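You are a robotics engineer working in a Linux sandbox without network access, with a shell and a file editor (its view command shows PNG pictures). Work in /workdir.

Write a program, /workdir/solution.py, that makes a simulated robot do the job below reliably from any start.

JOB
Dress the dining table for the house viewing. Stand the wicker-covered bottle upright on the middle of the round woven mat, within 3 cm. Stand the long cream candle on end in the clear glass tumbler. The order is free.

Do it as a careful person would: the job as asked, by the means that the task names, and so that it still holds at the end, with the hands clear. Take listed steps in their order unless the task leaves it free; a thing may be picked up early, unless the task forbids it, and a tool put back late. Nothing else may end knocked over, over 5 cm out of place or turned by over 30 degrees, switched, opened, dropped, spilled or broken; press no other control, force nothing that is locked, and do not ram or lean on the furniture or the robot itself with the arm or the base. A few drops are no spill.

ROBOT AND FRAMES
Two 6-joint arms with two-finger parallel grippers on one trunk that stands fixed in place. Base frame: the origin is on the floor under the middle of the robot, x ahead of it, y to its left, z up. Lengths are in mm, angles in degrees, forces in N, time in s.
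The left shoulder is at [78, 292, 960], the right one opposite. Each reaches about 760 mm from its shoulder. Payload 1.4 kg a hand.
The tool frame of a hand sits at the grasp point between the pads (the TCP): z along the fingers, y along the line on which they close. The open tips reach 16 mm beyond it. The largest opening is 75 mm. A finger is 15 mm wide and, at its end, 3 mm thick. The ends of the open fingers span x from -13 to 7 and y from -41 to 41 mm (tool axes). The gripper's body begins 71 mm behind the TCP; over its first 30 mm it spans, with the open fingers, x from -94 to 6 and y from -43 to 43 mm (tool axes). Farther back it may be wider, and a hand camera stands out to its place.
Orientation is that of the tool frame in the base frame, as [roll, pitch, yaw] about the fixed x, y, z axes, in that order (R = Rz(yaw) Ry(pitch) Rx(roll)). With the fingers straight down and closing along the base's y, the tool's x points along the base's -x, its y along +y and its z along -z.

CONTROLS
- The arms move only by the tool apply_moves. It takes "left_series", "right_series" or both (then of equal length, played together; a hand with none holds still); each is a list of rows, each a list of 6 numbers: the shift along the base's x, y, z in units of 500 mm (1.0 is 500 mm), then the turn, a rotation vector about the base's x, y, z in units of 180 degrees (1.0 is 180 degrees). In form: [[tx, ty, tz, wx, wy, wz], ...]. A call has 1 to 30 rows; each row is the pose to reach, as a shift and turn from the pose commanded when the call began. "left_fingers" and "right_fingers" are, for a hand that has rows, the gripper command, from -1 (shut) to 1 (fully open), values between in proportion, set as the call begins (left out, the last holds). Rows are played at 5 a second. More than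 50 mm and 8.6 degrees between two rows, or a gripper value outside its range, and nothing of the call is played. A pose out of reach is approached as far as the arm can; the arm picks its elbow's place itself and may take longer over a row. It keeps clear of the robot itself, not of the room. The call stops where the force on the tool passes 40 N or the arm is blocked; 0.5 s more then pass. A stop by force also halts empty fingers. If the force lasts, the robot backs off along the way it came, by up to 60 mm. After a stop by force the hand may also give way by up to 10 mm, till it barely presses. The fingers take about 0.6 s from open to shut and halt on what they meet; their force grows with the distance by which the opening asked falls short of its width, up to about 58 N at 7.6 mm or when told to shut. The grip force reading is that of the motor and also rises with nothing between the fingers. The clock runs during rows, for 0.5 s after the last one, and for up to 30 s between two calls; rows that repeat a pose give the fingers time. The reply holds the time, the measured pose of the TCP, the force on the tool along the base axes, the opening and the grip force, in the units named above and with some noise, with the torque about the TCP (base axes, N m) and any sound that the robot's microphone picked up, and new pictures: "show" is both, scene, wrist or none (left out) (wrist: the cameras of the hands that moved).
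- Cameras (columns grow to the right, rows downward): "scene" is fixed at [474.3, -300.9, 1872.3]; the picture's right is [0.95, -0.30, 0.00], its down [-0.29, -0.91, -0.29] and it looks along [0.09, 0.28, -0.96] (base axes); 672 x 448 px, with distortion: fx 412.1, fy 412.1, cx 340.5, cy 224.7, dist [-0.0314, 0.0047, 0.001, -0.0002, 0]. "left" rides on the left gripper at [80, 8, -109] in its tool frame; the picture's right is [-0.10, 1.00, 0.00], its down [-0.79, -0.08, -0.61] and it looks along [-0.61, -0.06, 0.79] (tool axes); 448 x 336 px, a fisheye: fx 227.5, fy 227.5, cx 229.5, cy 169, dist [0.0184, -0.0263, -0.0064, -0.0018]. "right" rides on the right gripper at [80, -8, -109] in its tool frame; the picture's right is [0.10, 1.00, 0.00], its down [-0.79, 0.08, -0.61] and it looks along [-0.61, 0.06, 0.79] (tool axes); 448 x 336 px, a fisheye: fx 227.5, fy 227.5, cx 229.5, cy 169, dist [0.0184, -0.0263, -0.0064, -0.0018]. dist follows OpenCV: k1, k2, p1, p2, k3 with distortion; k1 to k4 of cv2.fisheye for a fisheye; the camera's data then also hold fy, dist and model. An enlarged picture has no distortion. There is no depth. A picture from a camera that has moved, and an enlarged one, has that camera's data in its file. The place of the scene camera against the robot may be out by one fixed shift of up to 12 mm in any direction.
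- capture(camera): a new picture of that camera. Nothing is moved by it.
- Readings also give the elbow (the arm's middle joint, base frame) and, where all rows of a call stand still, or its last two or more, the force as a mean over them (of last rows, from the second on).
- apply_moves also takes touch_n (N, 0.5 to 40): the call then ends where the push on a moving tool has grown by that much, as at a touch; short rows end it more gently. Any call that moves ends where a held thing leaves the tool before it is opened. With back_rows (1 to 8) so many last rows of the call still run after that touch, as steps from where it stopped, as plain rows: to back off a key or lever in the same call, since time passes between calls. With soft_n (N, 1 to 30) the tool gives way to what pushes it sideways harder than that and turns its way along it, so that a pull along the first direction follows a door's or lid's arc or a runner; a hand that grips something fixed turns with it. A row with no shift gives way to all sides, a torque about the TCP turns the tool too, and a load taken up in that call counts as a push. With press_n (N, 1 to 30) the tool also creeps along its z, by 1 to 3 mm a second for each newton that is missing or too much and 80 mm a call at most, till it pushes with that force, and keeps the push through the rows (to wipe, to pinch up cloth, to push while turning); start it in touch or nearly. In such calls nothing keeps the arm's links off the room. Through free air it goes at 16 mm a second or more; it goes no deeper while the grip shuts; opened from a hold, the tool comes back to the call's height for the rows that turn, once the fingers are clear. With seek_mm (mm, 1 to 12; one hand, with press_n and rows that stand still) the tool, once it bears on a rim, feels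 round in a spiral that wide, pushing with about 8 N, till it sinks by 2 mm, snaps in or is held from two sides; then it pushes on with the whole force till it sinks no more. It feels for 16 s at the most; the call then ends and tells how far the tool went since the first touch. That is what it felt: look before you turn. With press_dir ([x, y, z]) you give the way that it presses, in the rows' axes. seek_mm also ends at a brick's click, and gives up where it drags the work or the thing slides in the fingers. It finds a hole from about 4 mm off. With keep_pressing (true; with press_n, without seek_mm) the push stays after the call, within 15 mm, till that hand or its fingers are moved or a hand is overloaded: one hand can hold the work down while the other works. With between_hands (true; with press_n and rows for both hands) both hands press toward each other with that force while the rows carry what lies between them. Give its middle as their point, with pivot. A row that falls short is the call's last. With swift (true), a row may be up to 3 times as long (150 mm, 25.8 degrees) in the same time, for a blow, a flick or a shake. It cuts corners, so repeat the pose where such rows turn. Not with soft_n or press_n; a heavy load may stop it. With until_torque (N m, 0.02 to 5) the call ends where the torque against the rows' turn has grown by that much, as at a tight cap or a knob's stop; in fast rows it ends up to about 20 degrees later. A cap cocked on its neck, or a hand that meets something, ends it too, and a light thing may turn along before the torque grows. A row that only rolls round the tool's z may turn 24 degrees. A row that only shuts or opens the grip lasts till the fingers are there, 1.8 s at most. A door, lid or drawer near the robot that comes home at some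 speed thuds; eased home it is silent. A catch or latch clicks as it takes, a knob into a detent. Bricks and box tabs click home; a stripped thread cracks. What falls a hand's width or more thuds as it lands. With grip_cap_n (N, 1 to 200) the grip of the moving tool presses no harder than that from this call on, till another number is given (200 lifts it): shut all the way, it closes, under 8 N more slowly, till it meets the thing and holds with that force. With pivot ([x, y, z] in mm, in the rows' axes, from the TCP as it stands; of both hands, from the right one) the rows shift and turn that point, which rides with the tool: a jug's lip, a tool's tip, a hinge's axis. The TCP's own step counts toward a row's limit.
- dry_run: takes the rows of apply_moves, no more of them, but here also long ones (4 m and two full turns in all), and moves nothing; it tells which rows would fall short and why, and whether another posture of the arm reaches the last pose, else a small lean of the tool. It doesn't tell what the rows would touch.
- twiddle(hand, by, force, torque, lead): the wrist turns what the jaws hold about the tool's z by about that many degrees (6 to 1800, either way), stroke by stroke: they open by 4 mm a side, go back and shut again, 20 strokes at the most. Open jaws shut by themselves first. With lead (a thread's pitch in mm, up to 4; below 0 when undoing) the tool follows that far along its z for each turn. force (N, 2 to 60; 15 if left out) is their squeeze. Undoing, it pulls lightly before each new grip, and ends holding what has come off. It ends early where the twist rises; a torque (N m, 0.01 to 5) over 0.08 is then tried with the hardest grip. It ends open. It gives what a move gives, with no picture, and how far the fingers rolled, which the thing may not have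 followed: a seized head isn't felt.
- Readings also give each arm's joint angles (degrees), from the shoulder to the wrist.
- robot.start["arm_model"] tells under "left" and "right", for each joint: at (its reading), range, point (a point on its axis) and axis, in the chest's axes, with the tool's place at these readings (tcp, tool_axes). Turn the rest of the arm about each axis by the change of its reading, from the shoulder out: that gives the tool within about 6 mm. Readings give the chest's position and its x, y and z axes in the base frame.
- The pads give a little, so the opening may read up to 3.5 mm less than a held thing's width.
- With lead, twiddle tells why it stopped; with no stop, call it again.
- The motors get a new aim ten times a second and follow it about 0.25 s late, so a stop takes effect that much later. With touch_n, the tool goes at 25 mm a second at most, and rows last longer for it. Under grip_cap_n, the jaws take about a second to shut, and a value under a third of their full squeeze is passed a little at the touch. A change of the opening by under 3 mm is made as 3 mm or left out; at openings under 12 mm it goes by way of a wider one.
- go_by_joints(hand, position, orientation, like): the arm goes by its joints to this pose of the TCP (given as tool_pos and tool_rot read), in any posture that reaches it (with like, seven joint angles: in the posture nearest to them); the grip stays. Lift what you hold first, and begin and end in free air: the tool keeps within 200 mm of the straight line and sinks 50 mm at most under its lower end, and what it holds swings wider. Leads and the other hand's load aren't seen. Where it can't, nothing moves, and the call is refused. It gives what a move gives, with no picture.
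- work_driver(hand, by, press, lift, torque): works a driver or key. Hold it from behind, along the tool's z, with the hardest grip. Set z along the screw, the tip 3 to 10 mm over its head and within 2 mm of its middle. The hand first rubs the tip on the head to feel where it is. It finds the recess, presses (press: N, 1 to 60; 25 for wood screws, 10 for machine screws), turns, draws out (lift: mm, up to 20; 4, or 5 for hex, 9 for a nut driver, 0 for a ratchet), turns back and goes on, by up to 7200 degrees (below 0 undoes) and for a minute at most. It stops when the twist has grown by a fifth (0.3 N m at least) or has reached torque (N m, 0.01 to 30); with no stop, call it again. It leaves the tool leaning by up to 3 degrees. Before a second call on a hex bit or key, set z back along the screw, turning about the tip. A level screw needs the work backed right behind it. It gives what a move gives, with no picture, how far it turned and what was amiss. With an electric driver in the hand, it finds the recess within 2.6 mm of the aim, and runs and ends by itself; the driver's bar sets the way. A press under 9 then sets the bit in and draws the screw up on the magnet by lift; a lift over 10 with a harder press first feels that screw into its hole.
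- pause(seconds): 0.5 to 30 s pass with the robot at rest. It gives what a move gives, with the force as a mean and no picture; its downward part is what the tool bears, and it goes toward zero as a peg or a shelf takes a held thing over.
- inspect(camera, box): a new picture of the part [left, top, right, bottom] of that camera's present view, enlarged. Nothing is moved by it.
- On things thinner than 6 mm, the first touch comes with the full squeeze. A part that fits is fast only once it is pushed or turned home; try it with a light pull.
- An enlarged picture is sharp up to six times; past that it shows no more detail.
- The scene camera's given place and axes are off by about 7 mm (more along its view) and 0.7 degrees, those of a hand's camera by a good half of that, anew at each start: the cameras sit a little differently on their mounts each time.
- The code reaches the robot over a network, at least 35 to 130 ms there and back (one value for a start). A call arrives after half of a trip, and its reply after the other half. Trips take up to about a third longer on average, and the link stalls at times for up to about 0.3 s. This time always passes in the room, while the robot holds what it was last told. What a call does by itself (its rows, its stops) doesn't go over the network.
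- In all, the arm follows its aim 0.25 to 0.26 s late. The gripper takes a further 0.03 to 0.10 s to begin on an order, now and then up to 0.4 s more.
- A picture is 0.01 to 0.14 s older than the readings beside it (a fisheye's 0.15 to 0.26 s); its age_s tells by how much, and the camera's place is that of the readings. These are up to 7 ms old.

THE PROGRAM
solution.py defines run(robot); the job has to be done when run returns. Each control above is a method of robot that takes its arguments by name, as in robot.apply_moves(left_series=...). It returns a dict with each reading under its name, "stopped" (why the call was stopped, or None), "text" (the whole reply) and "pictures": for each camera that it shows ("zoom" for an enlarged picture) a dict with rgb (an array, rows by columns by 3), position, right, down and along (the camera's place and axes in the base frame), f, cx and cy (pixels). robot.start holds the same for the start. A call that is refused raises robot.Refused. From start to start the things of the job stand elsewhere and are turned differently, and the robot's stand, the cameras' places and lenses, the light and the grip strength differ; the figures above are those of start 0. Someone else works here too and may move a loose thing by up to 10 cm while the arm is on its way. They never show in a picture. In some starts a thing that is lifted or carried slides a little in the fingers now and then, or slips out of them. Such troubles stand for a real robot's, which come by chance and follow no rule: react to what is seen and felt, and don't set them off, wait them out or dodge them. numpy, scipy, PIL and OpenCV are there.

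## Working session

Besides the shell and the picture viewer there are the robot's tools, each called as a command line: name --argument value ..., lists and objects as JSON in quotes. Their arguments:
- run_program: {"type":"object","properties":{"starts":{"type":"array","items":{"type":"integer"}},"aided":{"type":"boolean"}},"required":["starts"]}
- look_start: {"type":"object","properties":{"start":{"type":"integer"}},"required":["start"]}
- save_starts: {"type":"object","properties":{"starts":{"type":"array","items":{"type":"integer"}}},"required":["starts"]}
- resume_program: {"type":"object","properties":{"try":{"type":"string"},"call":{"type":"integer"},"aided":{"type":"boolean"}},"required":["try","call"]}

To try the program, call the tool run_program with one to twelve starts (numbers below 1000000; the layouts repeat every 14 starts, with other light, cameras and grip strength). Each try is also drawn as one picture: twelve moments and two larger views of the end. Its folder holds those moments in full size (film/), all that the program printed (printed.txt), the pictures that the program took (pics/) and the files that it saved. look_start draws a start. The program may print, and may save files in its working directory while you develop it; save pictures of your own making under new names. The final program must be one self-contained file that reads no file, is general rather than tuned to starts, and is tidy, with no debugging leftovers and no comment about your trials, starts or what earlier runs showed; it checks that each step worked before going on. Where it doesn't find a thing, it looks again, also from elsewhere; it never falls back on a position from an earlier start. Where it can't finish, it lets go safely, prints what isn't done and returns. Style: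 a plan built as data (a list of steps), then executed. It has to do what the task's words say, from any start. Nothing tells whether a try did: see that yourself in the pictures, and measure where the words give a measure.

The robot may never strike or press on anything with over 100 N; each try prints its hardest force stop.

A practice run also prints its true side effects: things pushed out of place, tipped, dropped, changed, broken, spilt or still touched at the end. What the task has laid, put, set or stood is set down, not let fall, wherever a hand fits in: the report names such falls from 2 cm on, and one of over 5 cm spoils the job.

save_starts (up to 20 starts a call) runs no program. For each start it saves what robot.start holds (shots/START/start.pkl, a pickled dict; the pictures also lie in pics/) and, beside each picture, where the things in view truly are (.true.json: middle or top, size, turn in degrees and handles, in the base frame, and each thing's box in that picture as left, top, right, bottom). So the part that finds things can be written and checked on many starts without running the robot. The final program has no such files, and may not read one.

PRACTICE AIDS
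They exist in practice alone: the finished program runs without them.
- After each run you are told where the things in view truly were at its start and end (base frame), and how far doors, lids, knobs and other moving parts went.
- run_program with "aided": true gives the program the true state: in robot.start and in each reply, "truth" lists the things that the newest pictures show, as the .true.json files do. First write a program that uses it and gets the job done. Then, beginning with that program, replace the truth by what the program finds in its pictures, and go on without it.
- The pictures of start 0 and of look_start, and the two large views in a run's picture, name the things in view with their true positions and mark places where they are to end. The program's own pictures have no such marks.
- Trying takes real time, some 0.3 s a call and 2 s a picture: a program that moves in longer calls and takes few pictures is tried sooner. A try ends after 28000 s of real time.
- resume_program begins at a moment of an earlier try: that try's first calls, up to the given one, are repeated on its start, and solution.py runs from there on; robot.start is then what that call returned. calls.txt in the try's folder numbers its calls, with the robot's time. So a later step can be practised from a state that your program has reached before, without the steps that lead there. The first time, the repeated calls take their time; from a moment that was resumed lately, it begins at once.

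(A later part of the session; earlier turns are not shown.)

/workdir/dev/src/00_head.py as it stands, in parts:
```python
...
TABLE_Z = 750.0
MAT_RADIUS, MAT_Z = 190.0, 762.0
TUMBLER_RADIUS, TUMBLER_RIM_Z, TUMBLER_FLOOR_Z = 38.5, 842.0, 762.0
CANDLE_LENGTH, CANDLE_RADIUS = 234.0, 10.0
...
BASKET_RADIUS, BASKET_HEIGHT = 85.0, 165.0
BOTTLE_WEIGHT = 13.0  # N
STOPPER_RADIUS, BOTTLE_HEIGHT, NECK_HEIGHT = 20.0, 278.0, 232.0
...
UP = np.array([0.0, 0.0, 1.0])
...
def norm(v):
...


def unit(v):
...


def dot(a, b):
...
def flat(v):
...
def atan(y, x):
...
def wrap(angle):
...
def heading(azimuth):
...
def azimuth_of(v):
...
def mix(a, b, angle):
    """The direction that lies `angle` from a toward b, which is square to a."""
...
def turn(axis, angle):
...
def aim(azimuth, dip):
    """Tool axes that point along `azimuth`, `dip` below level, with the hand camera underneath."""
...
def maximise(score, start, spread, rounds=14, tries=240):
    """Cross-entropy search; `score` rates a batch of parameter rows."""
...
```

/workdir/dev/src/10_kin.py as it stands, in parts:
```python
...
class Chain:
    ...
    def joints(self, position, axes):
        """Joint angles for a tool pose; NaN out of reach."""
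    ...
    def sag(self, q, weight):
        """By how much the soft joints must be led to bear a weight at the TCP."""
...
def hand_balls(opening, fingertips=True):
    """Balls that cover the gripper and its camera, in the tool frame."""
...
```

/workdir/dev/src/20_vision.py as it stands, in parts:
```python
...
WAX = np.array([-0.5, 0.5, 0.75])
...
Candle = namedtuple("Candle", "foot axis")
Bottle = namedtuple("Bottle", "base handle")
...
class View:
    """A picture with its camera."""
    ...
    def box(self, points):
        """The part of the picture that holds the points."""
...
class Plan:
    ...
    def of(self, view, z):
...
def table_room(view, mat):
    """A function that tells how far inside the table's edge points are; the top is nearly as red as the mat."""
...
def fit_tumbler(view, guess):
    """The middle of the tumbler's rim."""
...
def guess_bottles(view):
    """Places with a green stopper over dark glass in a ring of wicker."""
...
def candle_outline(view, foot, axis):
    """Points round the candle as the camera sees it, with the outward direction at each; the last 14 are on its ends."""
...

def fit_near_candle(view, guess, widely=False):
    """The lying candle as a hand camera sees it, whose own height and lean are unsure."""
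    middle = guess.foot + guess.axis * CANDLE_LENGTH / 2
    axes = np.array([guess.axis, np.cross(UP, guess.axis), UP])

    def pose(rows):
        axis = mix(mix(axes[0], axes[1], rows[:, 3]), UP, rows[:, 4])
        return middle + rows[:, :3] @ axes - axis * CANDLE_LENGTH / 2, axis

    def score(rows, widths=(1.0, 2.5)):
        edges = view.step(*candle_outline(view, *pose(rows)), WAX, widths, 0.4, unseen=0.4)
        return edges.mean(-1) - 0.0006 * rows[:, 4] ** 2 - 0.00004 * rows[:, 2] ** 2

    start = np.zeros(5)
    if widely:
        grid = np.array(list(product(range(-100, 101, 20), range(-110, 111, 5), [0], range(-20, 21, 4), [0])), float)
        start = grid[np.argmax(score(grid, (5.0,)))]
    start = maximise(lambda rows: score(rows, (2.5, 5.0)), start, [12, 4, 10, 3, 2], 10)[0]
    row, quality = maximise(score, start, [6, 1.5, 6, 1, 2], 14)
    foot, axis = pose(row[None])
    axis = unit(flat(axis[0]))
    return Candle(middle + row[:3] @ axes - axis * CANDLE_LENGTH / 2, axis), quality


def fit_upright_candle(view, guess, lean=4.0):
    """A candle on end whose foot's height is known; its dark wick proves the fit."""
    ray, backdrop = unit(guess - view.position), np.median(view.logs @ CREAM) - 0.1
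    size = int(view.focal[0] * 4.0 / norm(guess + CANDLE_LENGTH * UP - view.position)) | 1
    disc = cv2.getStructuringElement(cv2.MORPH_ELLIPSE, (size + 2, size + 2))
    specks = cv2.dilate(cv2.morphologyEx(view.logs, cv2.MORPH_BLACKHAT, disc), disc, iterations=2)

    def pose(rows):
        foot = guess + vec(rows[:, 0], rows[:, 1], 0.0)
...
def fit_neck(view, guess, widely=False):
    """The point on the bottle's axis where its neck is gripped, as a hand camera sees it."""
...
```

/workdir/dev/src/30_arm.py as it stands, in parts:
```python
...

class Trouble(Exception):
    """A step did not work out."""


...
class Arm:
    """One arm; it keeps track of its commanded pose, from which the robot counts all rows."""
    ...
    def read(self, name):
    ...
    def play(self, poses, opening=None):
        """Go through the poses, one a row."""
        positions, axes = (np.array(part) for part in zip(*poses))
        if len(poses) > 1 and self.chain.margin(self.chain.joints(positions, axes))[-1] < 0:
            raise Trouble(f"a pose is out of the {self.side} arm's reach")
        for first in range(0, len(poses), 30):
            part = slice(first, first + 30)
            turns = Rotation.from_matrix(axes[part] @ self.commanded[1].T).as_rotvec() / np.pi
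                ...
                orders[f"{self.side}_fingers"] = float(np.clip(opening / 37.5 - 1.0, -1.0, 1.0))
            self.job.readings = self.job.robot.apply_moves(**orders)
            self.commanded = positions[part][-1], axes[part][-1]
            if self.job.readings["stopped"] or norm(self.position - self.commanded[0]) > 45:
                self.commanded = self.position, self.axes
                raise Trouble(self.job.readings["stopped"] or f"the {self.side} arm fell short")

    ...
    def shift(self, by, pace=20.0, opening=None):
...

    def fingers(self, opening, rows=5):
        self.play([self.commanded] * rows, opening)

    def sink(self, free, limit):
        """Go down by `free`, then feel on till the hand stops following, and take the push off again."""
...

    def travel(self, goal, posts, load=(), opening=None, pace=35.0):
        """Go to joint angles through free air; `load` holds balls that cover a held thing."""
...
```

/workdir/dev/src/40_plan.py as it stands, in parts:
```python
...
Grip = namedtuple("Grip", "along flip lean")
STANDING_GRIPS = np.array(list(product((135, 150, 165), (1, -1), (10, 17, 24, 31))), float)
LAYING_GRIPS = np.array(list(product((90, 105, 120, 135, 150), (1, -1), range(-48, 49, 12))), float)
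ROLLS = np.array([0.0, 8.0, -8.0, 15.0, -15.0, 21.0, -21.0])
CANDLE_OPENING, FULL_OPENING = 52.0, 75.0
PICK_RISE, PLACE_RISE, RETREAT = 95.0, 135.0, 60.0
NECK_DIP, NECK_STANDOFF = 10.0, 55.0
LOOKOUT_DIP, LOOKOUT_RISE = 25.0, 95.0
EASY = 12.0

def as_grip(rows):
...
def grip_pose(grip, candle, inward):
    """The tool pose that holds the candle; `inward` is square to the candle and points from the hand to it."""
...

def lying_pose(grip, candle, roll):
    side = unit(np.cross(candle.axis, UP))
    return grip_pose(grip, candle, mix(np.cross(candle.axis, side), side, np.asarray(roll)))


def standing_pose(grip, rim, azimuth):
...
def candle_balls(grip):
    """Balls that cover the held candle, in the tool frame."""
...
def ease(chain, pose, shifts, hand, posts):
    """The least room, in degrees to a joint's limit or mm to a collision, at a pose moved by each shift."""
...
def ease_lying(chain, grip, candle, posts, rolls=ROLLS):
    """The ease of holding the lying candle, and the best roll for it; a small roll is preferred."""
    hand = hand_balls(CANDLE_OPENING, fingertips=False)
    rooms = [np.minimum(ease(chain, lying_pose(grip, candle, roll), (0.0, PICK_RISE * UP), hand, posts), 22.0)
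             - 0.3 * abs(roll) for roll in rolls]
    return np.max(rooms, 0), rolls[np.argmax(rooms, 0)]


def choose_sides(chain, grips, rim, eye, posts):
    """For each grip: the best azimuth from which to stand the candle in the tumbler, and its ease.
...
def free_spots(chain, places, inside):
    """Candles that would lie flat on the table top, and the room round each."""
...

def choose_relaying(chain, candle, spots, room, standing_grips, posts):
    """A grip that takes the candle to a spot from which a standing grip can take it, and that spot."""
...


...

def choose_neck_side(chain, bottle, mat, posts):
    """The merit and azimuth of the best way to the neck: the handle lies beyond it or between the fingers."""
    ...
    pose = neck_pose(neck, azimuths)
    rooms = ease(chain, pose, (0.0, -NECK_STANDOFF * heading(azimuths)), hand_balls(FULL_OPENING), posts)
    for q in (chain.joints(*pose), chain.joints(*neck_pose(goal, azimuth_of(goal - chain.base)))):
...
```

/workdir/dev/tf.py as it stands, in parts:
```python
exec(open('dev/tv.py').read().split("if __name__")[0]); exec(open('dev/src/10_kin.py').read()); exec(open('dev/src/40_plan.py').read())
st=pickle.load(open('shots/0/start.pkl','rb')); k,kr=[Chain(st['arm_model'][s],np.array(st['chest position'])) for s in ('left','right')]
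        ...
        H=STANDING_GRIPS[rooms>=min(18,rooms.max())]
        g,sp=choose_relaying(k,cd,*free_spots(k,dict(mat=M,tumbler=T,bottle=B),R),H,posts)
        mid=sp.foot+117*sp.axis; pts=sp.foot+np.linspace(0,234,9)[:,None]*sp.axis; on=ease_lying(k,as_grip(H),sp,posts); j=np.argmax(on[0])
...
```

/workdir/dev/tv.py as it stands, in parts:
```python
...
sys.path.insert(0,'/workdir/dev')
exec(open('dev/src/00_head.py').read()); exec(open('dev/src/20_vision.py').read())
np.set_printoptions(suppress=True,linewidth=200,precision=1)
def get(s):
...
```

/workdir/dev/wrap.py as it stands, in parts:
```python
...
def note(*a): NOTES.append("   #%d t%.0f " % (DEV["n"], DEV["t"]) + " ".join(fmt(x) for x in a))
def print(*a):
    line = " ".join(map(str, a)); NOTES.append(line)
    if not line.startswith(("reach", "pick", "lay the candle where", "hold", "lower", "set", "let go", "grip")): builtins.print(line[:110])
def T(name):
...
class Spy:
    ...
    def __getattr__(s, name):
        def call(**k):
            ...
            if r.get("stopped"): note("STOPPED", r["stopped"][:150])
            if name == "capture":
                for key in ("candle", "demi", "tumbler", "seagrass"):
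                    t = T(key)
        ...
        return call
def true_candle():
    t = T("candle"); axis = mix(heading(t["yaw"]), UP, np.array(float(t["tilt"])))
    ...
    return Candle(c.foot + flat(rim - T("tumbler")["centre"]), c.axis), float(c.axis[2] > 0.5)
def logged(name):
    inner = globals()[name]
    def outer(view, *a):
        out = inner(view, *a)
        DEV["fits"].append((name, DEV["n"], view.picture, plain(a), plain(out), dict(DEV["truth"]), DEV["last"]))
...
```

View /workdir/dev/m1.png

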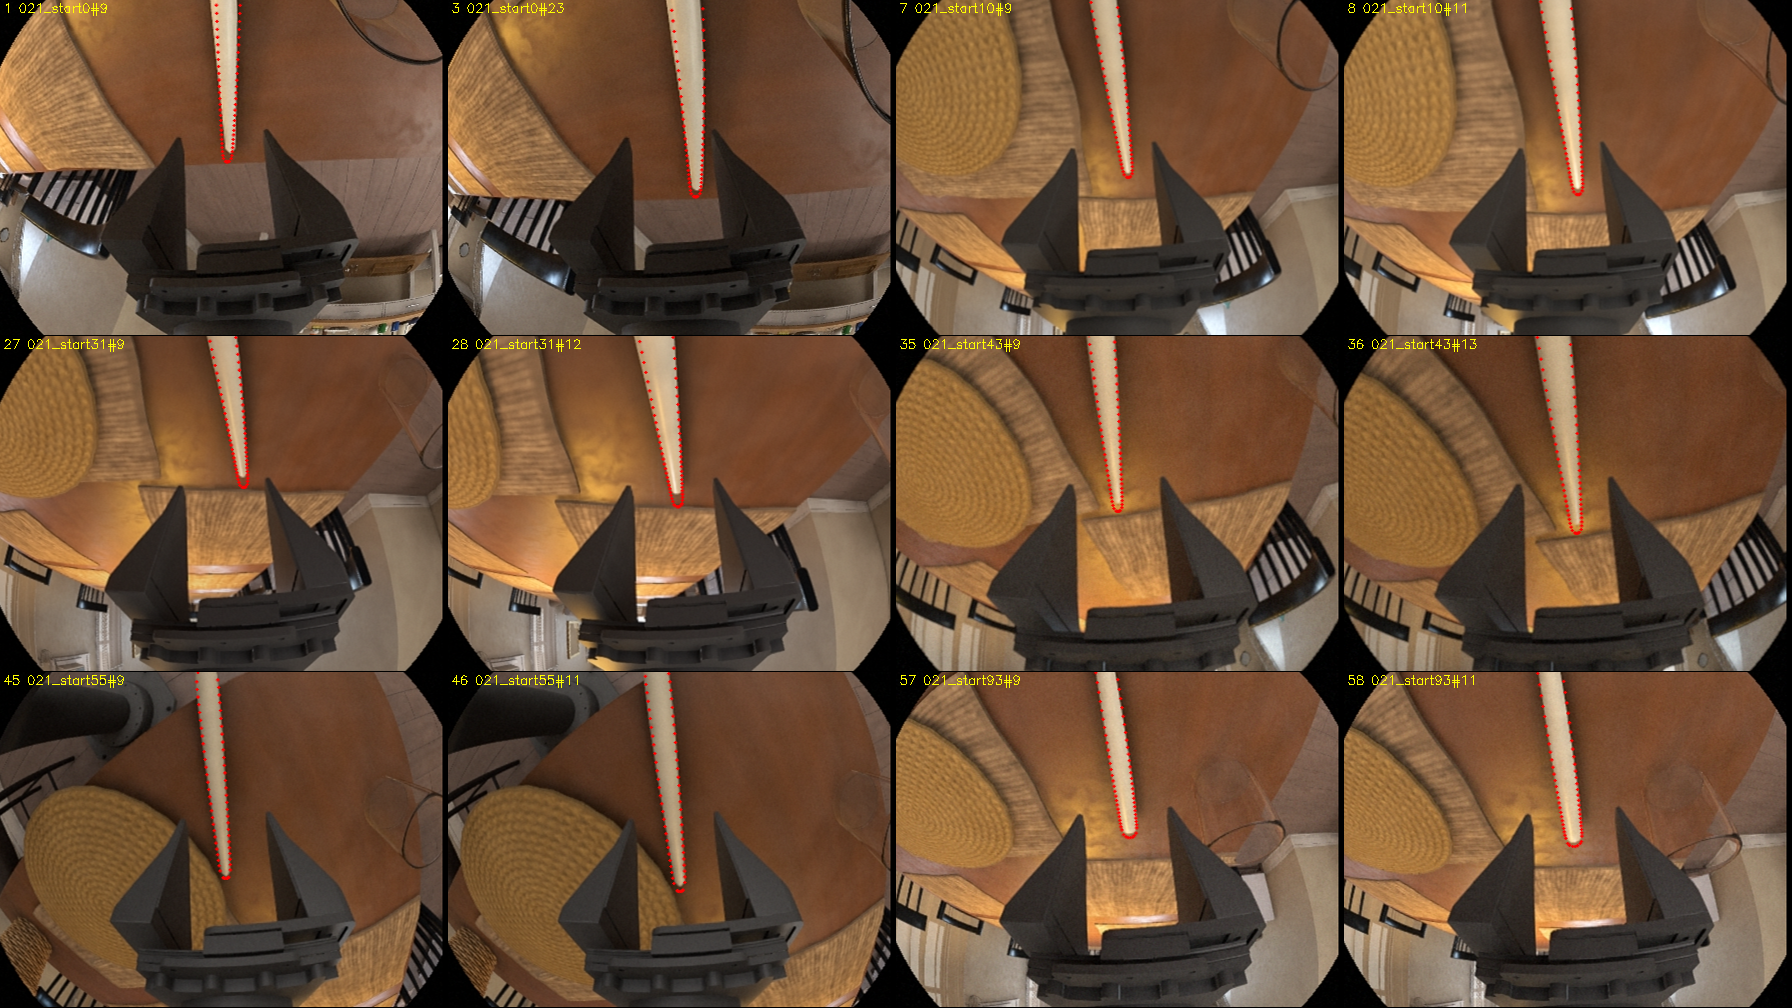

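```bash
cd /workdir; python - <<'EOF'
s=open('dev/src/20_vision.py').read()
a=s.index('def fit_near_candle'); b=s.index('def fit_upright_candle')
s=s[:a]+'''def fit_near_candle(view, guess, whole):
    """The lying candle as a hand camera sees it, whose own height and lean are unsure.

    Only a view of the whole candle is searched widely, and tells where along its line it lies.
    """
    middle = guess.foot + guess.axis * CANDLE_LENGTH / 2
    axes = np.array([guess.axis, np.cross(UP, guess.axis), UP])
    doubt = np.array([0.0 if whole else 0.001, 0.0, 0.00004, 0.0, 0.0006])

    def pose(rows):
        axis = mix(mix(axes[0], axes[1], rows[:, 3]), UP, rows[:, 4])
        return middle + rows[:, :3] @ axes - axis * CANDLE_LENGTH / 2, axis

    def score(rows, widths=(1.0, 2.5)):
        edges = view.step(*candle_outline(view, *pose(rows)), WAX, widths, 0.4, unseen=0.3)
        return 0.6 * edges[:, :-14].mean(-1) + 0.4 * edges[:, -14:].mean(-1) - np.square(rows) @ doubt

    start = np.zeros(5)
    if whole:
        grid = np.array(list(product(range(-96, 97, 8), range(-110, 111, 5), [0], range(-18, 19, 4), [0])), float)
        start = grid[np.argmax(score(grid, (6.0,)))]
    start = maximise(lambda rows: score(rows, (2.5, 5.0)), start, [8, 4, 10, 3, 2], 10)[0]
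    row, quality = maximise(score, start, [4, 1.5, 6, 1, 2], 14)
    axis = mix(axes[0], axes[1], row[3])
    return Candle(middle + row[:3] @ axes - axis * CANDLE_LENGTH / 2, axis), quality


'''+s[b:]
open('dev/src/20_vision.py','w').write(s)

s=open('dev/src/30_arm.py').read()
a=s.index('    def sink('); b=s.index('    def travel(')
s=s[:a]+'''    def sink(self, free, limit, way=-UP):
        """Go down by `free`, then feel on till the hand stays behind its command, and take the push off again."""
        self.shift(free * way, pace=8.0)
        lags = []
        while True:
            lags.append(dot(self.commanded[0] - self.position, way))
            push = lags[-1] - min(lags[-7:])
            if push > 7.5:
                break
            if FEELING_STEP * len(lags) > limit:
                raise Trouble(f"the {self.side} hand met nothing on its way down")
            self.play([(self.commanded[0] + FEELING_STEP * way, self.commanded[1])])
        note("lags", np.round(lags))  #dev
        self.shift(-push * way)

'''+s[b:]
s=s.replace('''class Trouble(Exception):''','''FEELING_STEP = 4.0


class Trouble(Exception):''')
s=s.replace('''            self.job.readings = self.job.robot.apply_moves(**orders)
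''','''            try:
                self.job.readings = self.job.robot.apply_moves(**orders)
            except self.job.robot.Refused as refusal:
                raise Trouble(refusal) from refusal
''')
s=s.replace('''    def fingers(self, opening, rows=5):
        self.play([self.commanded] * rows, opening)
''','''    def rest(self, rows=5, opening=None):
        self.play([self.commanded] * rows, opening)
''')
open('dev/src/30_arm.py','w').write(s)

s=open('dev/src/40_plan.py').read()
s=s.replace('''PICK_RISE, PLACE_RISE, RETREAT = 95.0, 135.0, 60.0
NECK_DIP, NECK_STANDOFF = 10.0, 55.0
LOOKOUT_DIP, LOOKOUT_RISE = 25.0, 95.0
''','''PICK_RISE, PLACE_RISE, RETREAT = 70.0, 140.0, 60.0
NECK_DIP, NECK_SHORT, NECK_STANDOFF = 5.0, 3.0, 35.0
CAMERA_PLACE, CAMERA_AXIS = np.array([80.0, 0.0, -109.0]), np.array([-0.61, 0.0, 0.79])  # in the tool frame
''')
s=s.replace('''def lying_pose(grip, candle, roll):
    side = unit(np.cross(candle.axis, UP))
    return grip_pose(grip, candle, mix(np.cross(candle.axis, side), side, np.asarray(roll)))
''','''def way_down(candle, roll):
    """The way along which the rolled fingers come down on the lying candle."""
    return mix(-UP, unit(np.cross(candle.axis, UP)), np.asarray(roll))


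def lying_pose(grip, candle, roll, rise=0.0):
    position, axes = grip_pose(grip, candle, way_down(candle, roll))
    return position - np.asarray(rise)[..., None] * way_down(candle, roll), axes
''')
s=s.replace('''    rooms = [np.minimum(ease(chain, lying_pose(grip, candle, roll), (0.0, PICK_RISE * UP), hand, posts), 22.0)
             - 0.3 * abs(roll) for roll in rolls]
    return np.max(rooms, 0), rolls[np.argmax(rooms, 0)]
''','''    rooms = [ease(chain, lying_pose(grip, candle, roll), (0.0, -PICK_RISE * way_down(candle, roll)), hand, posts)
             for roll in rolls]
    rooms = [np.minimum(room, 22.0) - 0.3 * abs(roll) for room, roll in zip(rooms, rolls)]
    return np.max(rooms, 0), rolls[np.argmax(rooms, 0)]


def viewing_pose(chain, grip, candle, roll, posts):
    """A pose over the lying candle from which the hand camera sees both its ends."""
    back, lean, rise = np.array(list(product(range(0, 141, 20), (0, 8, 16, 24), (100, 130, 160))), float).T
    held = Grip(grip.along - grip.flip * back, np.full(len(back), grip.flip), grip.lean + grip.flip * lean)
    positions, axes = lying_pose(held, candle, roll, rise)
    ends = candle.foot + np.array([[0.0], [CANDLE_LENGTH]]) * candle.axis
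    rays = (ends - positions[:, None]) @ axes - CAMERA_PLACE
    angles = atan(rays[..., 0], rays[..., 2]) - atan(CAMERA_AXIS[0], CAMERA_AXIS[2])
    hidden = np.maximum(angles.max(-1) - 30.0, 0.0) + np.maximum(-8.0 - angles.min(-1), 0.0)
    rooms = ease(chain, (positions, axes), (0.0,), hand_balls(FULL_OPENING), posts)
    best = np.argmax(3.0 * np.minimum(rooms, EASY) - hidden - 0.02 * back - 0.05 * lean - 0.02 * rise)
    return positions[best], axes[best]
''')
a=s.index('def choose_relaying'); b=s.index('def choose_neck_side')
s=s[:a]+'''def choose_relaying(chain, grips, taking, spots, room, standing_grips, posts):
    """One of the grips, whose ease of taking is given, and a spot from which a standing grip can take the candle."""
    onward = np.max([ease_lying(chain, as_grip(row), spots, posts, ROLLS[:5])[0] for row in standing_grips], 0)
    handy = onward > 5.0
    spots, room, onward = Candle(spots.foot[handy], spots.axis[handy]), room[handy], onward[handy]
    merits = taking - 0.03 * abs(as_grip(grips).lean) - 0.05 * abs(as_grip(grips).along - 105.0)
    options = []
    for i in np.argsort(-merits)[:10] if handy.any() else ():
        laying = np.minimum(ease_lying(chain, as_grip(grips[i]), spots, posts, ROLLS[:5])[0], onward)
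        worth = np.minimum(laying, EASY + 6) + 0.25 * np.minimum(room, 60.0)
        j = np.argmax(worth)
        if min(taking[i], laying[j]) > 0:
            options.append((merits[i] + worth[j], as_grip(grips[i]), Candle(spots.foot[j], spots.axis[j])))
    return max(options, key=lambda option: option[0])[1:] if options else None


def neck_pose(neck, azimuth, back=0.0, dip=NECK_DIP):
    return neck - np.asarray(back + NECK_SHORT)[..., None] * heading(azimuth), aim(azimuth, dip)


def lookout_pose(chain, neck, azimuth, posts):
    """A pose as far before the bottle's neck as is easy, from which the hand camera sees it."""
    back, dip = np.array(list(product(range(170, 60, -10), (10, 5, 15, 20))), float).T
    positions, axes = neck_pose(neck + 5.0 * UP, azimuth, back, dip)
    rooms = ease(chain, (positions, axes), (0.0,), hand_balls(FULL_OPENING), posts)
    best = np.argmax(np.minimum(rooms, EASY) + 0.1 * back - 0.15 * abs(dip - 10.0))
    return positions[best], axes[best]


'''+s[b:]
s=s.replace("(0.0, -NECK_STANDOFF * heading(azimuths)), hand_balls","(0.0, -RETREAT * heading(azimuths)), hand_balls")
open('dev/src/40_plan.py','w').write(s)
EOF
cat > dev/src/50_job.py <<'EOF'


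# ---------------------------------------------------------------- knowing where things are

PARKED = np.array([0.0, -45.0, 112.0, 68.0, 90.0, 0.0])
SWUNG_OUT = PARKED - [45.0, 0.0, 0.0, 0.0, 0.0, 0.0]
LOOKOUTS = [(0.0, 230.0), (45.0, 260.0), (0.0, 380.0)]  # inward swing and reach of a hand that looks down
LOOKOUT_Z = 1120.0


def drum(base, radius, heights):
    return np.concatenate([base + height * UP + radius * heading(np.arange(0.0, 360.0, 45.0)) for height in heights])


def around_candle(candle):
    return np.vstack([drum(candle.foot + end * candle.axis, 30.0, (0.0,)) for end in (0.0, CANDLE_LENGTH)])


def on_end(candle):
    return candle.axis[2] > 0.5


# How a thing is guessed at and fitted, what to enlarge, and the least quality of a fit that counts.
Finder = namedtuple("Finder", "guess fit extent sure")
FINDERS = {
    "mat": Finder(guess_mats, fit_mat, None, 0.3),
    "bottle": Finder(guess_bottles, fit_bottle, lambda base: drum(base, 105.0, (100.0, BOTTLE_HEIGHT)), 0.5),
    "tumbler": Finder(guess_tumblers, fit_tumbler, lambda rim: drum(rim, 70.0, (0.0,)), 0.4),
    "candle": Finder(guess_candles, fit_lying_candle, around_candle, 0.6),
}
UPRIGHT_SURE = 0.56
Hold = namedtuple("Hold", "arm grip tried")


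class Job:
    """The robot and what is known of the table."""

    def __init__(self, robot):
        self.robot, self.readings = robot, robot.start
        self.arms = [Arm(self, side) for side in ("left", "right")]
        self.overview = View(robot.start["pictures"]["scene"])
        self.places = {"bottle": Bottle(guess_bottles(self.overview)[0], 0.0)}
        self.doubted = []
        self.offset = np.zeros(3)  # from a place in the scene camera's terms to the same in the working arm's
        self.hold = None  # on the candle

    def look(self, camera="scene"):
        return View(self.robot.capture(camera=camera)["pictures"][camera])

    def zoom(self, view, points, camera="scene"):
        return View(self.robot.inspect(camera=camera, box=view.box(points))["pictures"]["zoom"])

    def outlooks(self):
        """Ever more views of the table: past the parked arms, with the arms swung out, and from the hands."""
        for stance in (PARKED, SWUNG_OUT):
            for arm in self.arms:
                self.park(arm, stance)
            self.overview = self.look()
            yield self.overview, "scene"
        for arm, (swing, reach) in product(self.arms, LOOKOUTS):
            if not (self.hold and self.hold.arm is arm):
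                azimuth = arm.chain.sign * swing
                position = flat(arm.chain.base) + reach * heading(azimuth) + LOOKOUT_Z * UP
                self.park(arm, arm.chain.joints(position, aim(azimuth, 80.0)))
                yield self.look(arm.side), arm.side

    def spot(self, name, view, camera, found):
        """Where a camera sees a thing, or None."""
        if name == "candle" and "tumbler" in found:
            floor = flat(found["tumbler"]) + TUMBLER_FLOOR_Z * UP
            closer = self.zoom(view, np.vstack([drum(floor, 45.0, (0.0,)), drum(floor, 120.0, (205.0,))]), camera)
            candle, quality = max((fit_upright_candle(closer, floor, lean) for lean in (3.0, 18.0)), key=lambda f: f[1])
            note("in tumbler", flat(candle.foot - floor), np.degrees(candle.axis[:2]), quality)  #dev
            if quality > UPRIGHT_SURE and norm(candle.foot - floor) < TUMBLER_RADIUS:
                return candle
        finder = FINDERS[name]
        for guess in finder.guess(view):
            closer = self.zoom(view, finder.extent(guess), camera) if finder.extent else view
            place, quality = finder.fit(closer, guess)
            note("spot", name, place, quality)  #dev
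            if quality > finder.sure:
                return raised(name, place, found.get("mat"), view.position)
        return None

    def survey(self):
        """Find all things anew, and park the arms."""
        wanted, found = [name for name in FINDERS if not (name == "candle" and self.hold)], {}
        for view, camera in self.outlooks():
            for name in wanted:
                place = found[name] if name in found else self.spot(name, view, camera, found)
                if place is not None:
                    found[name] = self.places[name] = place
            if len(found) == len(wanted):
                break
        for arm in self.arms:
            self.park(arm)
        self.places = found

    def place(self, name):
        if name not in self.places:
            raise Trouble(f"the {name} is not to be seen")
        return self.places[name]

    def posts(self):
        """What stands on the table, as posts for the arms to keep clear of."""
        posts = []
        if "bottle" in self.places:
            base = self.places["bottle"].base
            posts += [(*base[:2], radius, base[2] + height) for radius, height in BOTTLE_POSTS]
        if "tumbler" in self.places:
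            posts.append((*self.places["tumbler"][:2], TUMBLER_RADIUS + 3, TUMBLER_RIM_Z))
        if "candle" in self.places and on_end(self.places["candle"]):
            foot, axis = self.places["candle"]
            posts += [(*(foot + s * axis)[:2], 15.0, (foot + s * axis)[2] + 10) for s in (130.0, 180.0, CANDLE_LENGTH)]
        return posts

    def park(self, arm, stance=PARKED):
        if abs(arm.q - stance).max() > 6:
            arm.travel(stance, self.posts(), candle_balls(self.hold.grip) if self.hold and self.hold.arm is arm else ())

    def doubt(self, name, place):
        """A thing that is not met where it was seen may have been moved: look and plan anew, once for each place."""
        if all(norm(place - other) > 15 for other in self.doubted):
            self.doubted.append(place)
            raise Trouble(f"the {name} may have been moved")


def raised(name, place, mat, eye):
    """The finders take things to rest on the table: put those that are on the mat higher up their line of sight."""
    if mat is None or name not in ("bottle", "candle"):
        return place
    seen = place[0] + (BOTTLE_HEIGHT * UP if name == "bottle" else place.axis * CANDLE_LENGTH / 2)
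    if norm(flat(seen - mat)) > MAT_RADIUS:
        return place
    return type(place)(place[0] + (seen - eye) * (MAT_Z - TABLE_Z) / (seen - eye)[2], place[1])


# ---------------------------------------------------------------- the candle's steps

def roll_for(job, arm, grip, candle):
    return ease_lying(arm.chain, grip, candle, [(*(post[:2] + job.offset[:2]), *post[2:]) for post in job.posts()])[1]


def sight_lying_candle(job, arm, guess, whole):
    candle, quality = fit_near_candle(job.look(arm.side), guess, whole)
    note("near candle", candle.foot + 120 * candle.axis, azimuth_of(candle.axis), quality)  #dev
    if quality < 0.4:
        raise Trouble("the hand camera does not see the candle")
    return candle


def check_candle_held(job, arm):
    if not 9.0 < arm.opening < 25.0:
        job.hold = None
        raise Trouble("the candle is not in the fingers")


def pick_up_candle(job, arm, grip):
    """Come down on the lying candle, led by the hand camera, till the fingertips touch; then grip and lift."""
    expected, posts = job.place("candle"), job.posts()
    job.offset = np.zeros(3)
    pose = viewing_pose(arm.chain, grip, expected, roll_for(job, arm, grip, expected), posts)
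    arm.travel(arm.chain.joints(*pose), posts, opening=FULL_OPENING)
    candle = sight_lying_candle(job, arm, expected, whole=True)
    off = flat(candle.foot - expected.foot + (candle.axis - expected.axis) * CANDLE_LENGTH / 2)
    if norm(off) > 30:
        job.doubt("candle", expected.foot)
    job.offset = off
    roll = roll_for(job, arm, grip, candle)
    note("roll", roll, "offset", off)  #dev
    arm.travel(arm.chain.joints(*lying_pose(grip, candle, roll, PICK_RISE)), posts, opening=CANDLE_OPENING, pace=20.0)
    for rise in (55.0, 50.0):
        candle = sight_lying_candle(job, arm, candle, whole=False)
        arm.reach(*lying_pose(grip, candle, roll, rise), within=3.0)
    way = way_down(candle, roll)
    arm.sink(25.0, 75.0, way)
    if roll:
        arm.rest(4, opening=30.0)
        arm.sink(0.0, 40.0, way)
    note("touch", arm.position, dot(arm.position - candle.foot, candle.axis))  #dev
    arm.rest(opening=0.0)
    check_candle_held(job, arm)
    job.hold = Hold(arm, grip, tried=False)
    arm.shift(-PICK_RISE * way, pace=12.0)
    check_candle_held(job, arm)


def lay_candle(job, arm, grip, spot):
    """Lay the held candle down, and let it come to rest between the fingers before they leave."""
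    spot = spot._replace(foot=spot.foot + job.offset)
    roll = roll_for(job, arm, grip, spot)
    way = way_down(spot, roll)
    arm.travel(arm.chain.joints(*lying_pose(grip, spot, roll, 55.0)), job.posts(), candle_balls(grip), pace=25.0)
    check_candle_held(job, arm)
    arm.reach(*lying_pose(grip, spot, roll, 55.0), within=5.0, rounds=1)
    arm.sink(22.0, 90.0, way)
    note("touch", arm.position, roll)  #dev
    job.hold = None
    arm.rest(8, opening=arm.opening + 7.0)
    arm.rest(opening=CANDLE_OPENING - 12.0)
    arm.shift(-PICK_RISE * way, pace=12.0)


def carry_candle(job, arm, grip):
    job.hold = job.hold._replace(tried=True)
    rim = job.place("tumbler") + job.offset
    azimuth = choose_sides(arm.chain, np.array([grip]), rim, job.overview.position + job.offset, job.posts())[0][0]
    note("azimuth", azimuth)  #dev
    position, axes = standing_pose(grip, rim, azimuth)
    arm.travel(arm.chain.joints(position + PLACE_RISE * UP, axes), job.posts(), candle_balls(grip), pace=25.0)
    check_candle_held(job, arm)


def sight_held_candle(job, arm, foot_z):
    """The upright candle in the hand, and the way from its foot to the tumbler's middle."""
    view, rim = job.look(), job.place("tumbler")
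    gripped = flat(arm.position + 9.0 * unit(flat(arm.axes[:, 2])))
    guess = gripped - job.offset + foot_z * UP
    closer = job.zoom(view, np.vstack([drum(guess, 60.0, (0.0, CANDLE_LENGTH)), drum(rim, 55.0, (0.0,))]))
    seen, quality = fit_tumbler(closer, rim)
    note("rim", seen - rim, quality)  #dev
    if quality > 0.4:
        rim = job.places["tumbler"] = seen
    else:
        job.doubt("tumbler", rim)
    candle, quality = max((fit_upright_candle(closer, guess, lean) for lean in (3.0, 8.0)), key=lambda fit: fit[1])
    note("held candle", flat(rim - candle.foot), np.degrees(candle.axis[:2]), quality, "foot z", foot_z)  #dev
    if quality < 0.5:
        raise Trouble("the held candle is not to be seen")
    job.offset = gripped - flat(candle.foot + job.hold.grip.along * candle.axis)
    return candle, flat(rim - candle.foot)


def righted(arm, grip, candle, way):
    """The tool pose at which the held candle is plumb, with its foot moved along the way."""
    upright = Rotation.from_rotvec(np.cross(candle.axis, UP)).as_matrix()
    return arm.position + way + grip.along * (UP - candle.axis), upright @ arm.axes


def tilt_of(candle):
    return atan(norm(flat(candle.axis)), candle.axis[2])


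def lower_candle(job, arm, grip):
    """Lower the candle plumb onto the tumbler's floor; a touch on the rim tells how high its foot is."""
    drop = grip.along  # from the TCP to the foot
    for _ in range(3):
        for _ in range(4):
            candle, way = sight_held_candle(job, arm, arm.position[2] - drop)
            if norm(way) < 5.0 and tilt_of(candle) < 2.0:
                break
            arm.reach(*righted(arm, grip, candle, way))
        arm.sink(20.0, PLACE_RISE + 60.0)
        note("touch", arm.position, arm.position[2] - drop)  #dev
        check_candle_held(job, arm)
        if arm.position[2] - drop < (TUMBLER_RIM_Z + TUMBLER_FLOOR_Z) / 2:
            return
        drop = arm.position[2] - TUMBLER_RIM_Z
        arm.shift(45.0 * UP, pace=10.0)
    raise Trouble("the candle does not go into the tumbler")


def right_candle(job, arm, grip):
    """Check that the candle stands plumb inside the tumbler, and stand it anew while it does not."""
    for good_enough in (1.8, 1.8, 2.2, 3.0, 5.0):
        candle, way = sight_held_candle(job, arm, TUMBLER_FLOOR_Z)
        if norm(way) > TUMBLER_RADIUS:
            raise Trouble("the candle stands beside the tumbler")
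        if tilt_of(candle) < good_enough and norm(way) < 20.0:
            return
        position, axes = righted(arm, grip, candle, way)
        arm.shift(25.0 * UP, pace=10.0)
        arm.reach(position + 22.0 * UP, axes)
        arm.sink(15.0, 60.0)
        check_candle_held(job, arm)
    raise Trouble("the candle does not stand plumb")


def release_candle(job, arm):
    job.hold = None
    job.places["candle"] = Candle(flat(job.place("tumbler")) + TUMBLER_FLOOR_Z * UP, UP)
    arm.rest(8, opening=arm.opening + 8.0)
    arm.rest(opening=CANDLE_OPENING)
    arm.shift(-RETREAT * unit(flat(arm.axes[:, 2])), pace=10.0)


def standing_steps(arm, grip):
    return [Step("hold the candle upright over the tumbler", carry_candle, (arm, grip)),
            Step("lower the candle into the tumbler", lower_candle, (arm, grip)),
            Step("set the candle plumb", right_candle, (arm, grip)),
            Step("let go of the candle", release_candle, (arm,))]


def plan_candle(job):
    """Stand the candle up directly, or first lay it so that it can be; no steps if it stands in the tumbler."""
    if not job.hold and on_end(job.place("candle")):
        return []
    rim, posts, eye = job.place("tumbler"), job.posts(), job.overview.position
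    arm = job.hold.arm if job.hold else min(job.arms, key=lambda arm: norm(rim - arm.chain.base))
    standing = choose_sides(arm.chain, STANDING_GRIPS, rim, eye, posts)[1]
    if standing.max() < 0:
        raise Trouble("the tumbler is out of reach")
    if job.hold:
        grips, taking, steps = np.array([job.hold.grip]), np.array([EASY]), []
        if job.hold.grip.lean > 0 and choose_sides(arm.chain, grips, rim, eye, posts)[1][0] > 5 and job.retry():
            return standing_steps(arm, job.hold.grip)
    else:
        rooms = np.minimum(standing, ease_lying(arm.chain, as_grip(STANDING_GRIPS), job.place("candle"), posts)[0])
        grip = as_grip(STANDING_GRIPS[np.argmax(rooms)])
        direct = [Step("pick the candle up", pick_up_candle, (arm, grip)), *standing_steps(arm, grip)]
        note("direct", grip, rooms.max())  #dev
        if rooms.max() >= min(EASY, standing.max()):
            return direct
        grips, taking = LAYING_GRIPS, ease_lying(arm.chain, as_grip(LAYING_GRIPS), job.place("candle"), posts)[0]
    spots, room = free_spots(arm.chain, job.places, table_room(job.overview, job.place("mat")))
    handy = STANDING_GRIPS[standing >= min(EASY + 6, standing.max())]
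    relaying = choose_relaying(arm.chain, grips, taking, spots, room, handy, posts)
    if not relaying:
        if job.hold or rooms.max() < 0:
            raise Trouble("the candle cannot be brought within reach")
        return direct
    grip, spot = relaying
    note("relay", grip, spot.foot + 120 * spot.axis, azimuth_of(spot.axis))  #dev
    steps = [Step("pick the candle up", pick_up_candle, (arm, grip)),
             Step("lay the candle where it can be taken for standing", lay_candle, (arm, grip, spot))]
    return steps[1:] if job.hold else steps


# ---------------------------------------------------------------- the bottle's steps

def sight_neck(job, arm, guess, widely):
    view = job.look(arm.side)
    if not widely:
        view = job.zoom(view, drum(guess, 50.0, (-45.0, 55.0)), arm.side)
    neck, quality = fit_neck(view, guess, widely)
    note("neck", neck.point, np.degrees(neck.up[:2]), quality)  #dev
    if quality < 0.3:
        raise Trouble("the hand camera does not see the bottle's neck")
    return neck


def reach_for_bottle(job, arm, azimuth):
    """Bring the open fingers round the bottle's neck, led by the hand camera."""
    expected, posts = job.place("bottle").base + NECK_HEIGHT * UP, job.posts()
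    arm.travel(arm.chain.joints(*lookout_pose(arm.chain, expected, azimuth, posts)), posts, opening=FULL_OPENING)
    neck = sight_neck(job, arm, expected, widely=True)
    if norm(flat(neck.point - expected)) > 40:
        job.doubt("bottle", expected)
    arm.reach(*neck_pose(neck.point, azimuth, 70.0), pace=15.0, within=6.0, rounds=1)
    for look in range(5):
        neck = sight_neck(job, arm, neck.point, widely=look == 0)
        position, axes = neck_pose(neck.point, azimuth, NECK_STANDOFF)
        axes = turn(heading(azimuth), np.clip(atan(dot(neck.up, heading(azimuth - 90.0)), neck.up[2]), -5, 5)) @ axes
        if look > 0 and norm(position - arm.position) < 6.0:
            break
        arm.reach(position, axes)
    position = neck_pose(neck.point, azimuth)[0] - 2.0 * UP
    arm.shift(position - arm.position, pace=8.0)
    arm.reach(position, axes, within=2.5)
    note("at neck", arm.position - position)  #dev


def grip_bottle(job, arm):
    arm.rest(6, opening=0.0)
    note("opening", arm.opening)  #dev
    if not 31.0 < arm.opening < 44.0:
        raise Trouble("the bottle's neck is not in the fingers")


def carry_bottle(job, arm):
    """Take up the weight, carry the bottle low over the table and hand the weight to the mat, all in one move."""
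    bottle, mat = job.place("bottle"), job.place("mat")
    start, axes = arm.position, arm.axes
    way, rise = flat(mat - bottle.base), MAT_Z - bottle.base[2]
    swing = np.clip(wrap(azimuth_of(start + way - arm.chain.base) - azimuth_of(axes[:, 2])), -80.0, 80.0)
    stages = [(5, 0.0, 0.0, 1.0), (3, 0.0, rise + 28.0, 1.0), (12, 1.0, rise + 28.0, 1.0), (4, 1.0, rise - 2.0, 1.0),
              (5, 1.0, rise - 2.0, 0.0), (1, 1.0, rise - 2.0, 0.0)]  # rows; then share of the way, height, load
    poses, before = [], np.zeros(3)
    for rows, *after in stages:
        for share, height, load in np.linspace(before, after, rows + 1)[1:]:
            q = arm.chain.joints(start + share * way + height * UP, turn(UP, share * swing) @ axes)
            poses.append(arm.chain.pose(q + arm.chain.sag(q, load * BOTTLE_WEIGHT)))
        before = after
    try:
        arm.play(poses)
    finally:
        job.places["bottle"] = bottle._replace(base=bottle.base + flat(arm.position - start))
    note("landed", arm.position - start - way, "heading", azimuth_of(arm.axes[:, 2]), arm.opening)  #dev


def release_bottle(job, arm):
    arm.rest(opening=FULL_OPENING)
    arm.shift(-80.0 * unit(flat(arm.axes[:, 2])), pace=12.0)


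def plan_bottle(job):
    """Carry the bottle by its neck to the mat's middle; no steps if it stands there."""
    bottle, mat = job.place("bottle"), job.place("mat")
    note("bottle off by", flat(bottle.base - mat))  #dev
    if norm(flat(bottle.base - mat)) < 17.0:
        return []
    if "candle" in job.places and not on_end(job.places["candle"]):
        if norm(flat(around_candle(job.places["candle"]) - mat)).min() < BASKET_RADIUS:
            raise Trouble("the candle lies where the bottle is to stand")
    posts = [post for post in job.posts() if norm(post[:2] - bottle.base[:2]) > 1]
    (merit, azimuth), arm = max(((choose_neck_side(arm.chain, bottle, mat, posts), arm) for arm in job.arms),
                                key=lambda option: option[0])
    if merit == -np.inf:
        raise Trouble("the bottle or the mat is out of reach")
    note("bottle side", arm.side, azimuth, "handle", wrap(bottle.handle - azimuth))  #dev
    return [Step("reach for the bottle", reach_for_bottle, (arm, azimuth)),
            Step("grip the bottle's neck", grip_bottle, (arm,)),
            Step("set the bottle on the mat", carry_bottle, (arm,)),
            Step("let go of the bottle", release_bottle, (arm,))]


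# ---------------------------------------------------------------- the plan

Step = namedtuple("Step", "words action arguments")
Goal = namedtuple("Goal", "words planner tries")
GOALS = [Goal("the candle stands in the tumbler", plan_candle, 10),
         Goal("the bottle stands on the middle of the mat", plan_bottle, 8)]


def execute(job, plan):
    for step in plan:
        print(step.words)
        step.action(job, *step.arguments)


def back_off(job):
    """After trouble: lift a held candle clear; let anything else come to rest, let it go and draw back."""
    for arm in job.arms:
        if abs(arm.q - PARKED).max() > 6:
            arm.rest(3)
            if job.hold and job.hold.arm is arm and not 9.0 < arm.opening < 25.0:
                job.hold = None
            if job.hold and job.hold.arm is arm:
                level = abs(dot(arm.axes @ unit(np.diff(candle_balls(job.hold.grip)[:2, :3], axis=0))[0], UP)) < 0.5
                clear = TABLE_Z + PICK_RISE if level else TUMBLER_FLOOR_Z + PLACE_RISE + job.hold.grip.along
                arm.shift(max(clear - arm.position[2], 0.0) * UP, pace=12.0)
            else:
                arm.rest(opening=max(arm.opening + 35.0, CANDLE_OPENING))
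                arm.shift(-RETREAT * arm.axes[:, 2], pace=12.0)


def attempt(action, *arguments):
    """Whether the action went through."""
    try:
        action(*arguments)
    except Trouble as trouble:
        print("trouble:", trouble)
        return False
    return True


def run(robot):
    job = Job(robot)
    tries = {goal: goal.tries for goal in GOALS}
    while True:
        attempt(job.survey)
        undone = []
        for goal in GOALS:
            try:
                plan = goal.planner(job)
            except Trouble as trouble:
                print("trouble:", trouble)
                plan = None
            if plan == []:
                continue
            undone.append(goal.words)
            if tries[goal] > 0:
                tries[goal] -= 1 if plan else 4
                if plan and not attempt(execute, job, plan):
                    attempt(back_off, job)
                break
        else:
            print("Not done: " + "; ".join(undone) if undone else "The table is dressed.")
            return
EOF
python - <<'EOF'
s=open('/workdir/dev/src/50_job.py').read()
s=s.replace("job.hold.grip.lean > 0 and choose_sides(arm.chain, grips, rim, eye, posts)[1][0] > 5 and job.retry():","job.hold.tries < 2 and choose_sides(arm.chain, grips, rim, eye, posts)[1][0] > 5:")
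s=s.replace('"arm grip tried"','"arm grip tries"').replace("tried=False","tries=0").replace("_replace(tried=True)","_replace(tries=job.hold.tries + 1)")
open('/workdir/dev/src/50_job.py','w').write(s)
s=open('/workdir/dev/src/00_head.py').read()
s=s.replace("BOTTLE_WEIGHT =","BOTTLE_POSTS = ((90.0, 195.0), (72.0, 240.0), (30.0, 285.0))  # radius, height\nBOTTLE_WEIGHT =")
open('/workdir/dev/src/00_head.py','w').write(s)
s=open('/workdir/dev/wrap.py').read()
a=s.index("def true_candle"); b=s.index("def logged")
s=s[:a]+s[b:]
s=s.replace('''    def outer(view, *a):
        out = inner(view, *a)''','''    def outer(view, *a):
        out = inner(view, *a)''')
s=s.replace('''if name == "capture":''','''if name == "capture" and k["camera"] == "scene":''')
s=s.replace('''for key in ("candle", "demi", "tumbler", "seagrass"):''','''for key in ("candle", "demi", "tumbler", "seagrass", "stopper"):''')
s=s.replace('("reach", "pick", "lay the candle where", "hold", "lower", "set", "let go", "grip")','("reach", "pick", "lay the candle where", "hold", "lower", "set", "let go", "grip", "The table")')
open('/workdir/dev/wrap.py','w').write(s)
EOF
sed -i 's/g,sp=choose_relaying(k,cd,\*free_spots/g,sp=choose_relaying(k,LAYING_GRIPS,ease_lying(k,as_grip(LAYING_GRIPS),cd,posts)[0],*free_spots/' dev/tf.py
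cat >> dev/tf.py <<'EOF'
    else: g=as_grip(STANDING_GRIPS[i])
    r=ease_lying(k,g,cd,posts)[1]; p,ax=viewing_pose(k,g,cd,r,posts); rays=(cd.foot+np.array([[0],[234.]])*cd.axis-p)@ax-CAMERA_PLACE
    m,a=choose_neck_side(kr,B,M,posts); lp=lookout_pose(kr,B.base+232*UP,a,posts+[(*B.base[:2],r_,750+h) for r_,h in BOTTLE_POSTS])
    print('    view',p-lying_pose(g,cd,r)[0],atan(rays[:,0],rays[:,2])+37.7,'| bottle',round(m),'swing',round(a-azimuth_of(B.base-kr.base)),'handle',round(wrap(B.handle-a)),'back',norm(flat(lp[0]-B.base)).round(),'dip',np.degrees(np.arcsin(-lp[1][2,2])).round())
EOF
python dev/tf.py; dev/build.sh dev 0
```

```text
layout 0 direct [135.  -1.  10.] 21.0 -5.0 8.0 -65.0
    relay [135.   1. -36.] take [17.5 15. ] lay [ 17.5 -15. ] to [445. 220.] -90.0 next [135.   1.  10.] 22.0 0.0 edge 45 mat 28 tum 32 0.9s
    view [ -73.1 -124.   125.6] [28.9 -1. ] | bottle 28 swing 10 handle -176 back 173.0 dip 10.0
layout 1 direct [135.  -1.  10.] -8.0 -59.0 6.0 -40.0
    relay [105.   1. -24.] take [22.  0.] lay [22.  0.] to [385. 340.] 90.0 next [135.   1.  10.] 22.0 0.0 edge 85 mat 75 tum 103 1.7s
    view [-98.2  19.1 100. ] [29.1 -1.4] | bottle 9 swing 28 handle 166 back 173.0 dip 15.0
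layout 2 direct [135.  -1.  10.] -21.0 -52.0 8.0 -30.0
    relay [105.   1. -12.] take [22.  0.] lay [19.6 -8. ] to [580. 340.] -90.0 next [135.  -1.  24.] 20.0 -8.0 edge 103 mat 64 tum 160 2.4s
    view [-78.3 -16.6 100. ] [28.8 -7.6] | bottle 31 swing 4 handle -175 back 173.0 dip 15.0
layout 3 direct [135.  -1.  10.] 8.0 -58.0 8.0 -41.0
    relay [105.   1. -24.] take [22.  0.] lay [22.  0.] to [385. 340.] 90.0 next [135.   1.  10.] 22.0 0.0 edge 85 mat 75 tum 79 1.9s
    view [-97.  -24.2 100. ] [29.1 -1.4] | bottle 27 swing -20 handle -10 back 173.0 dip 10.0
layout 4 direct [135.   1.  10.] 21.0 -5.0 26.0 -25.0
    relay [105.   1. -12.] take [22.  0.] lay [22.  0.] to [385. 280.] 90.0 next [135.  -1.  24.] 22.0 0.0 edge 81 mat 67 tum 65 1.6s
    view [-78.3 -16.6 100. ] [28.8 -7.6] | bottle 26 swing -24 handle 3 back 173.0 dip 15.0
layout 5 direct [135.  -1.  10.] 0.0 -49.0 8.0 -54.0
    relay [105.   1. -12.] take [21.8  0. ] lay [22.  0.] to [385. 280.] 90.0 next [135.  -1.  24.] 22.0 0.0 edge 81 mat 67 tum 77 1.6s
    view [-78.8 -13.9 100. ] [28.8 -7.6] | bottle 29 swing 10 handle -175 back 173.0 dip 10.0
layout 6 direct [135.  -1.  24.] 0.0 22.0 22.0 74.0
    view [-52.5 -60.4 100. ] [-5.5 29.1] | bottle 29 swing 10 handle -175 back 173.0 dip 15.0
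layout 7 direct [135.  -1.  17.] 0.0 22.0 8.0 -49.0
    relay [105.  -1.  12.] take [22.  0.] lay [22.  0.] to [460. 320.] -105.0 next [135.   1.  10.] 22.0 0.0 edge 66 mat 56 tum 62 0.7s
    view [-100.     1.7  100. ] [-7.3 29.8] | bottle 31 swing 0 handle 12 back 173.0 dip 15.0
layout 8 direct [135.  -1.  31.] 0.0 22.0 22.0 -38.0
    view [-79.9   4.2 100. ] [-6.2 28.6] | bottle 31 swing 4 handle -175 back 173.0 dip 15.0
layout 9 direct [135.  -1.  31.] 0.0 22.0 20.0 -53.0
    view [-79.8  -5.6 100. ] [-6.2 28.6] | bottle 8 swing 42 handle 43 back 173.0 dip 20.0
layout 10 direct [135.  -1.  10.] 15.0 -63.0 8.0 -55.0
    relay [105.   1. -24.] take [22.  0.] lay [17.5 15. ] to [610. 300.] 90.0 next [135.  -1.  24.] 18.0 15.0 edge 91 mat 63 tum 112 1.5s
    view [-99.5 -10.5 100. ] [29.1 -1.4] | bottle 20 swing -46 handle 175 back 173.0 dip 15.0
layout 11 direct [135.   1.  10.] -8.0 -5.0 30.0 -15.0
    relay [105.   1. -24.] take [22.  0.] lay [22.  0.] to [490. 260.] 60.0 next [135.   1.  10.] 20.0 8.0 edge 83 mat 66 tum 70 1.7s
    view [-100.     1.7  100. ] [29.1 -1.4] | bottle 28 swing 10 handle -176 back 173.0 dip 10.0
layout 12 direct [135.   1.  10.] 0.0 11.0 13.0 -15.0
    relay [105.   1.   0.] take [22.  0.] lay [22.  0.] to [385. 260.] 60.0 next [135.   1.  17.] 22.0 0.0 edge 78 mat 69 tum 73 2.3s
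    view [-59.9   3.1 160. ] [30.5 -6.4] | bottle 25 swing 28 handle -2 back 173.0 dip 15.0
layout 13 direct [135.   1.  10.] 0.0 22.0 31.0 -12.0
    view [-54.4  25.4 160. ] [30.7 -9.3] | bottle 23 swing 36 handle -175 back 173.0 dip 15.0
1422 solution.py
```

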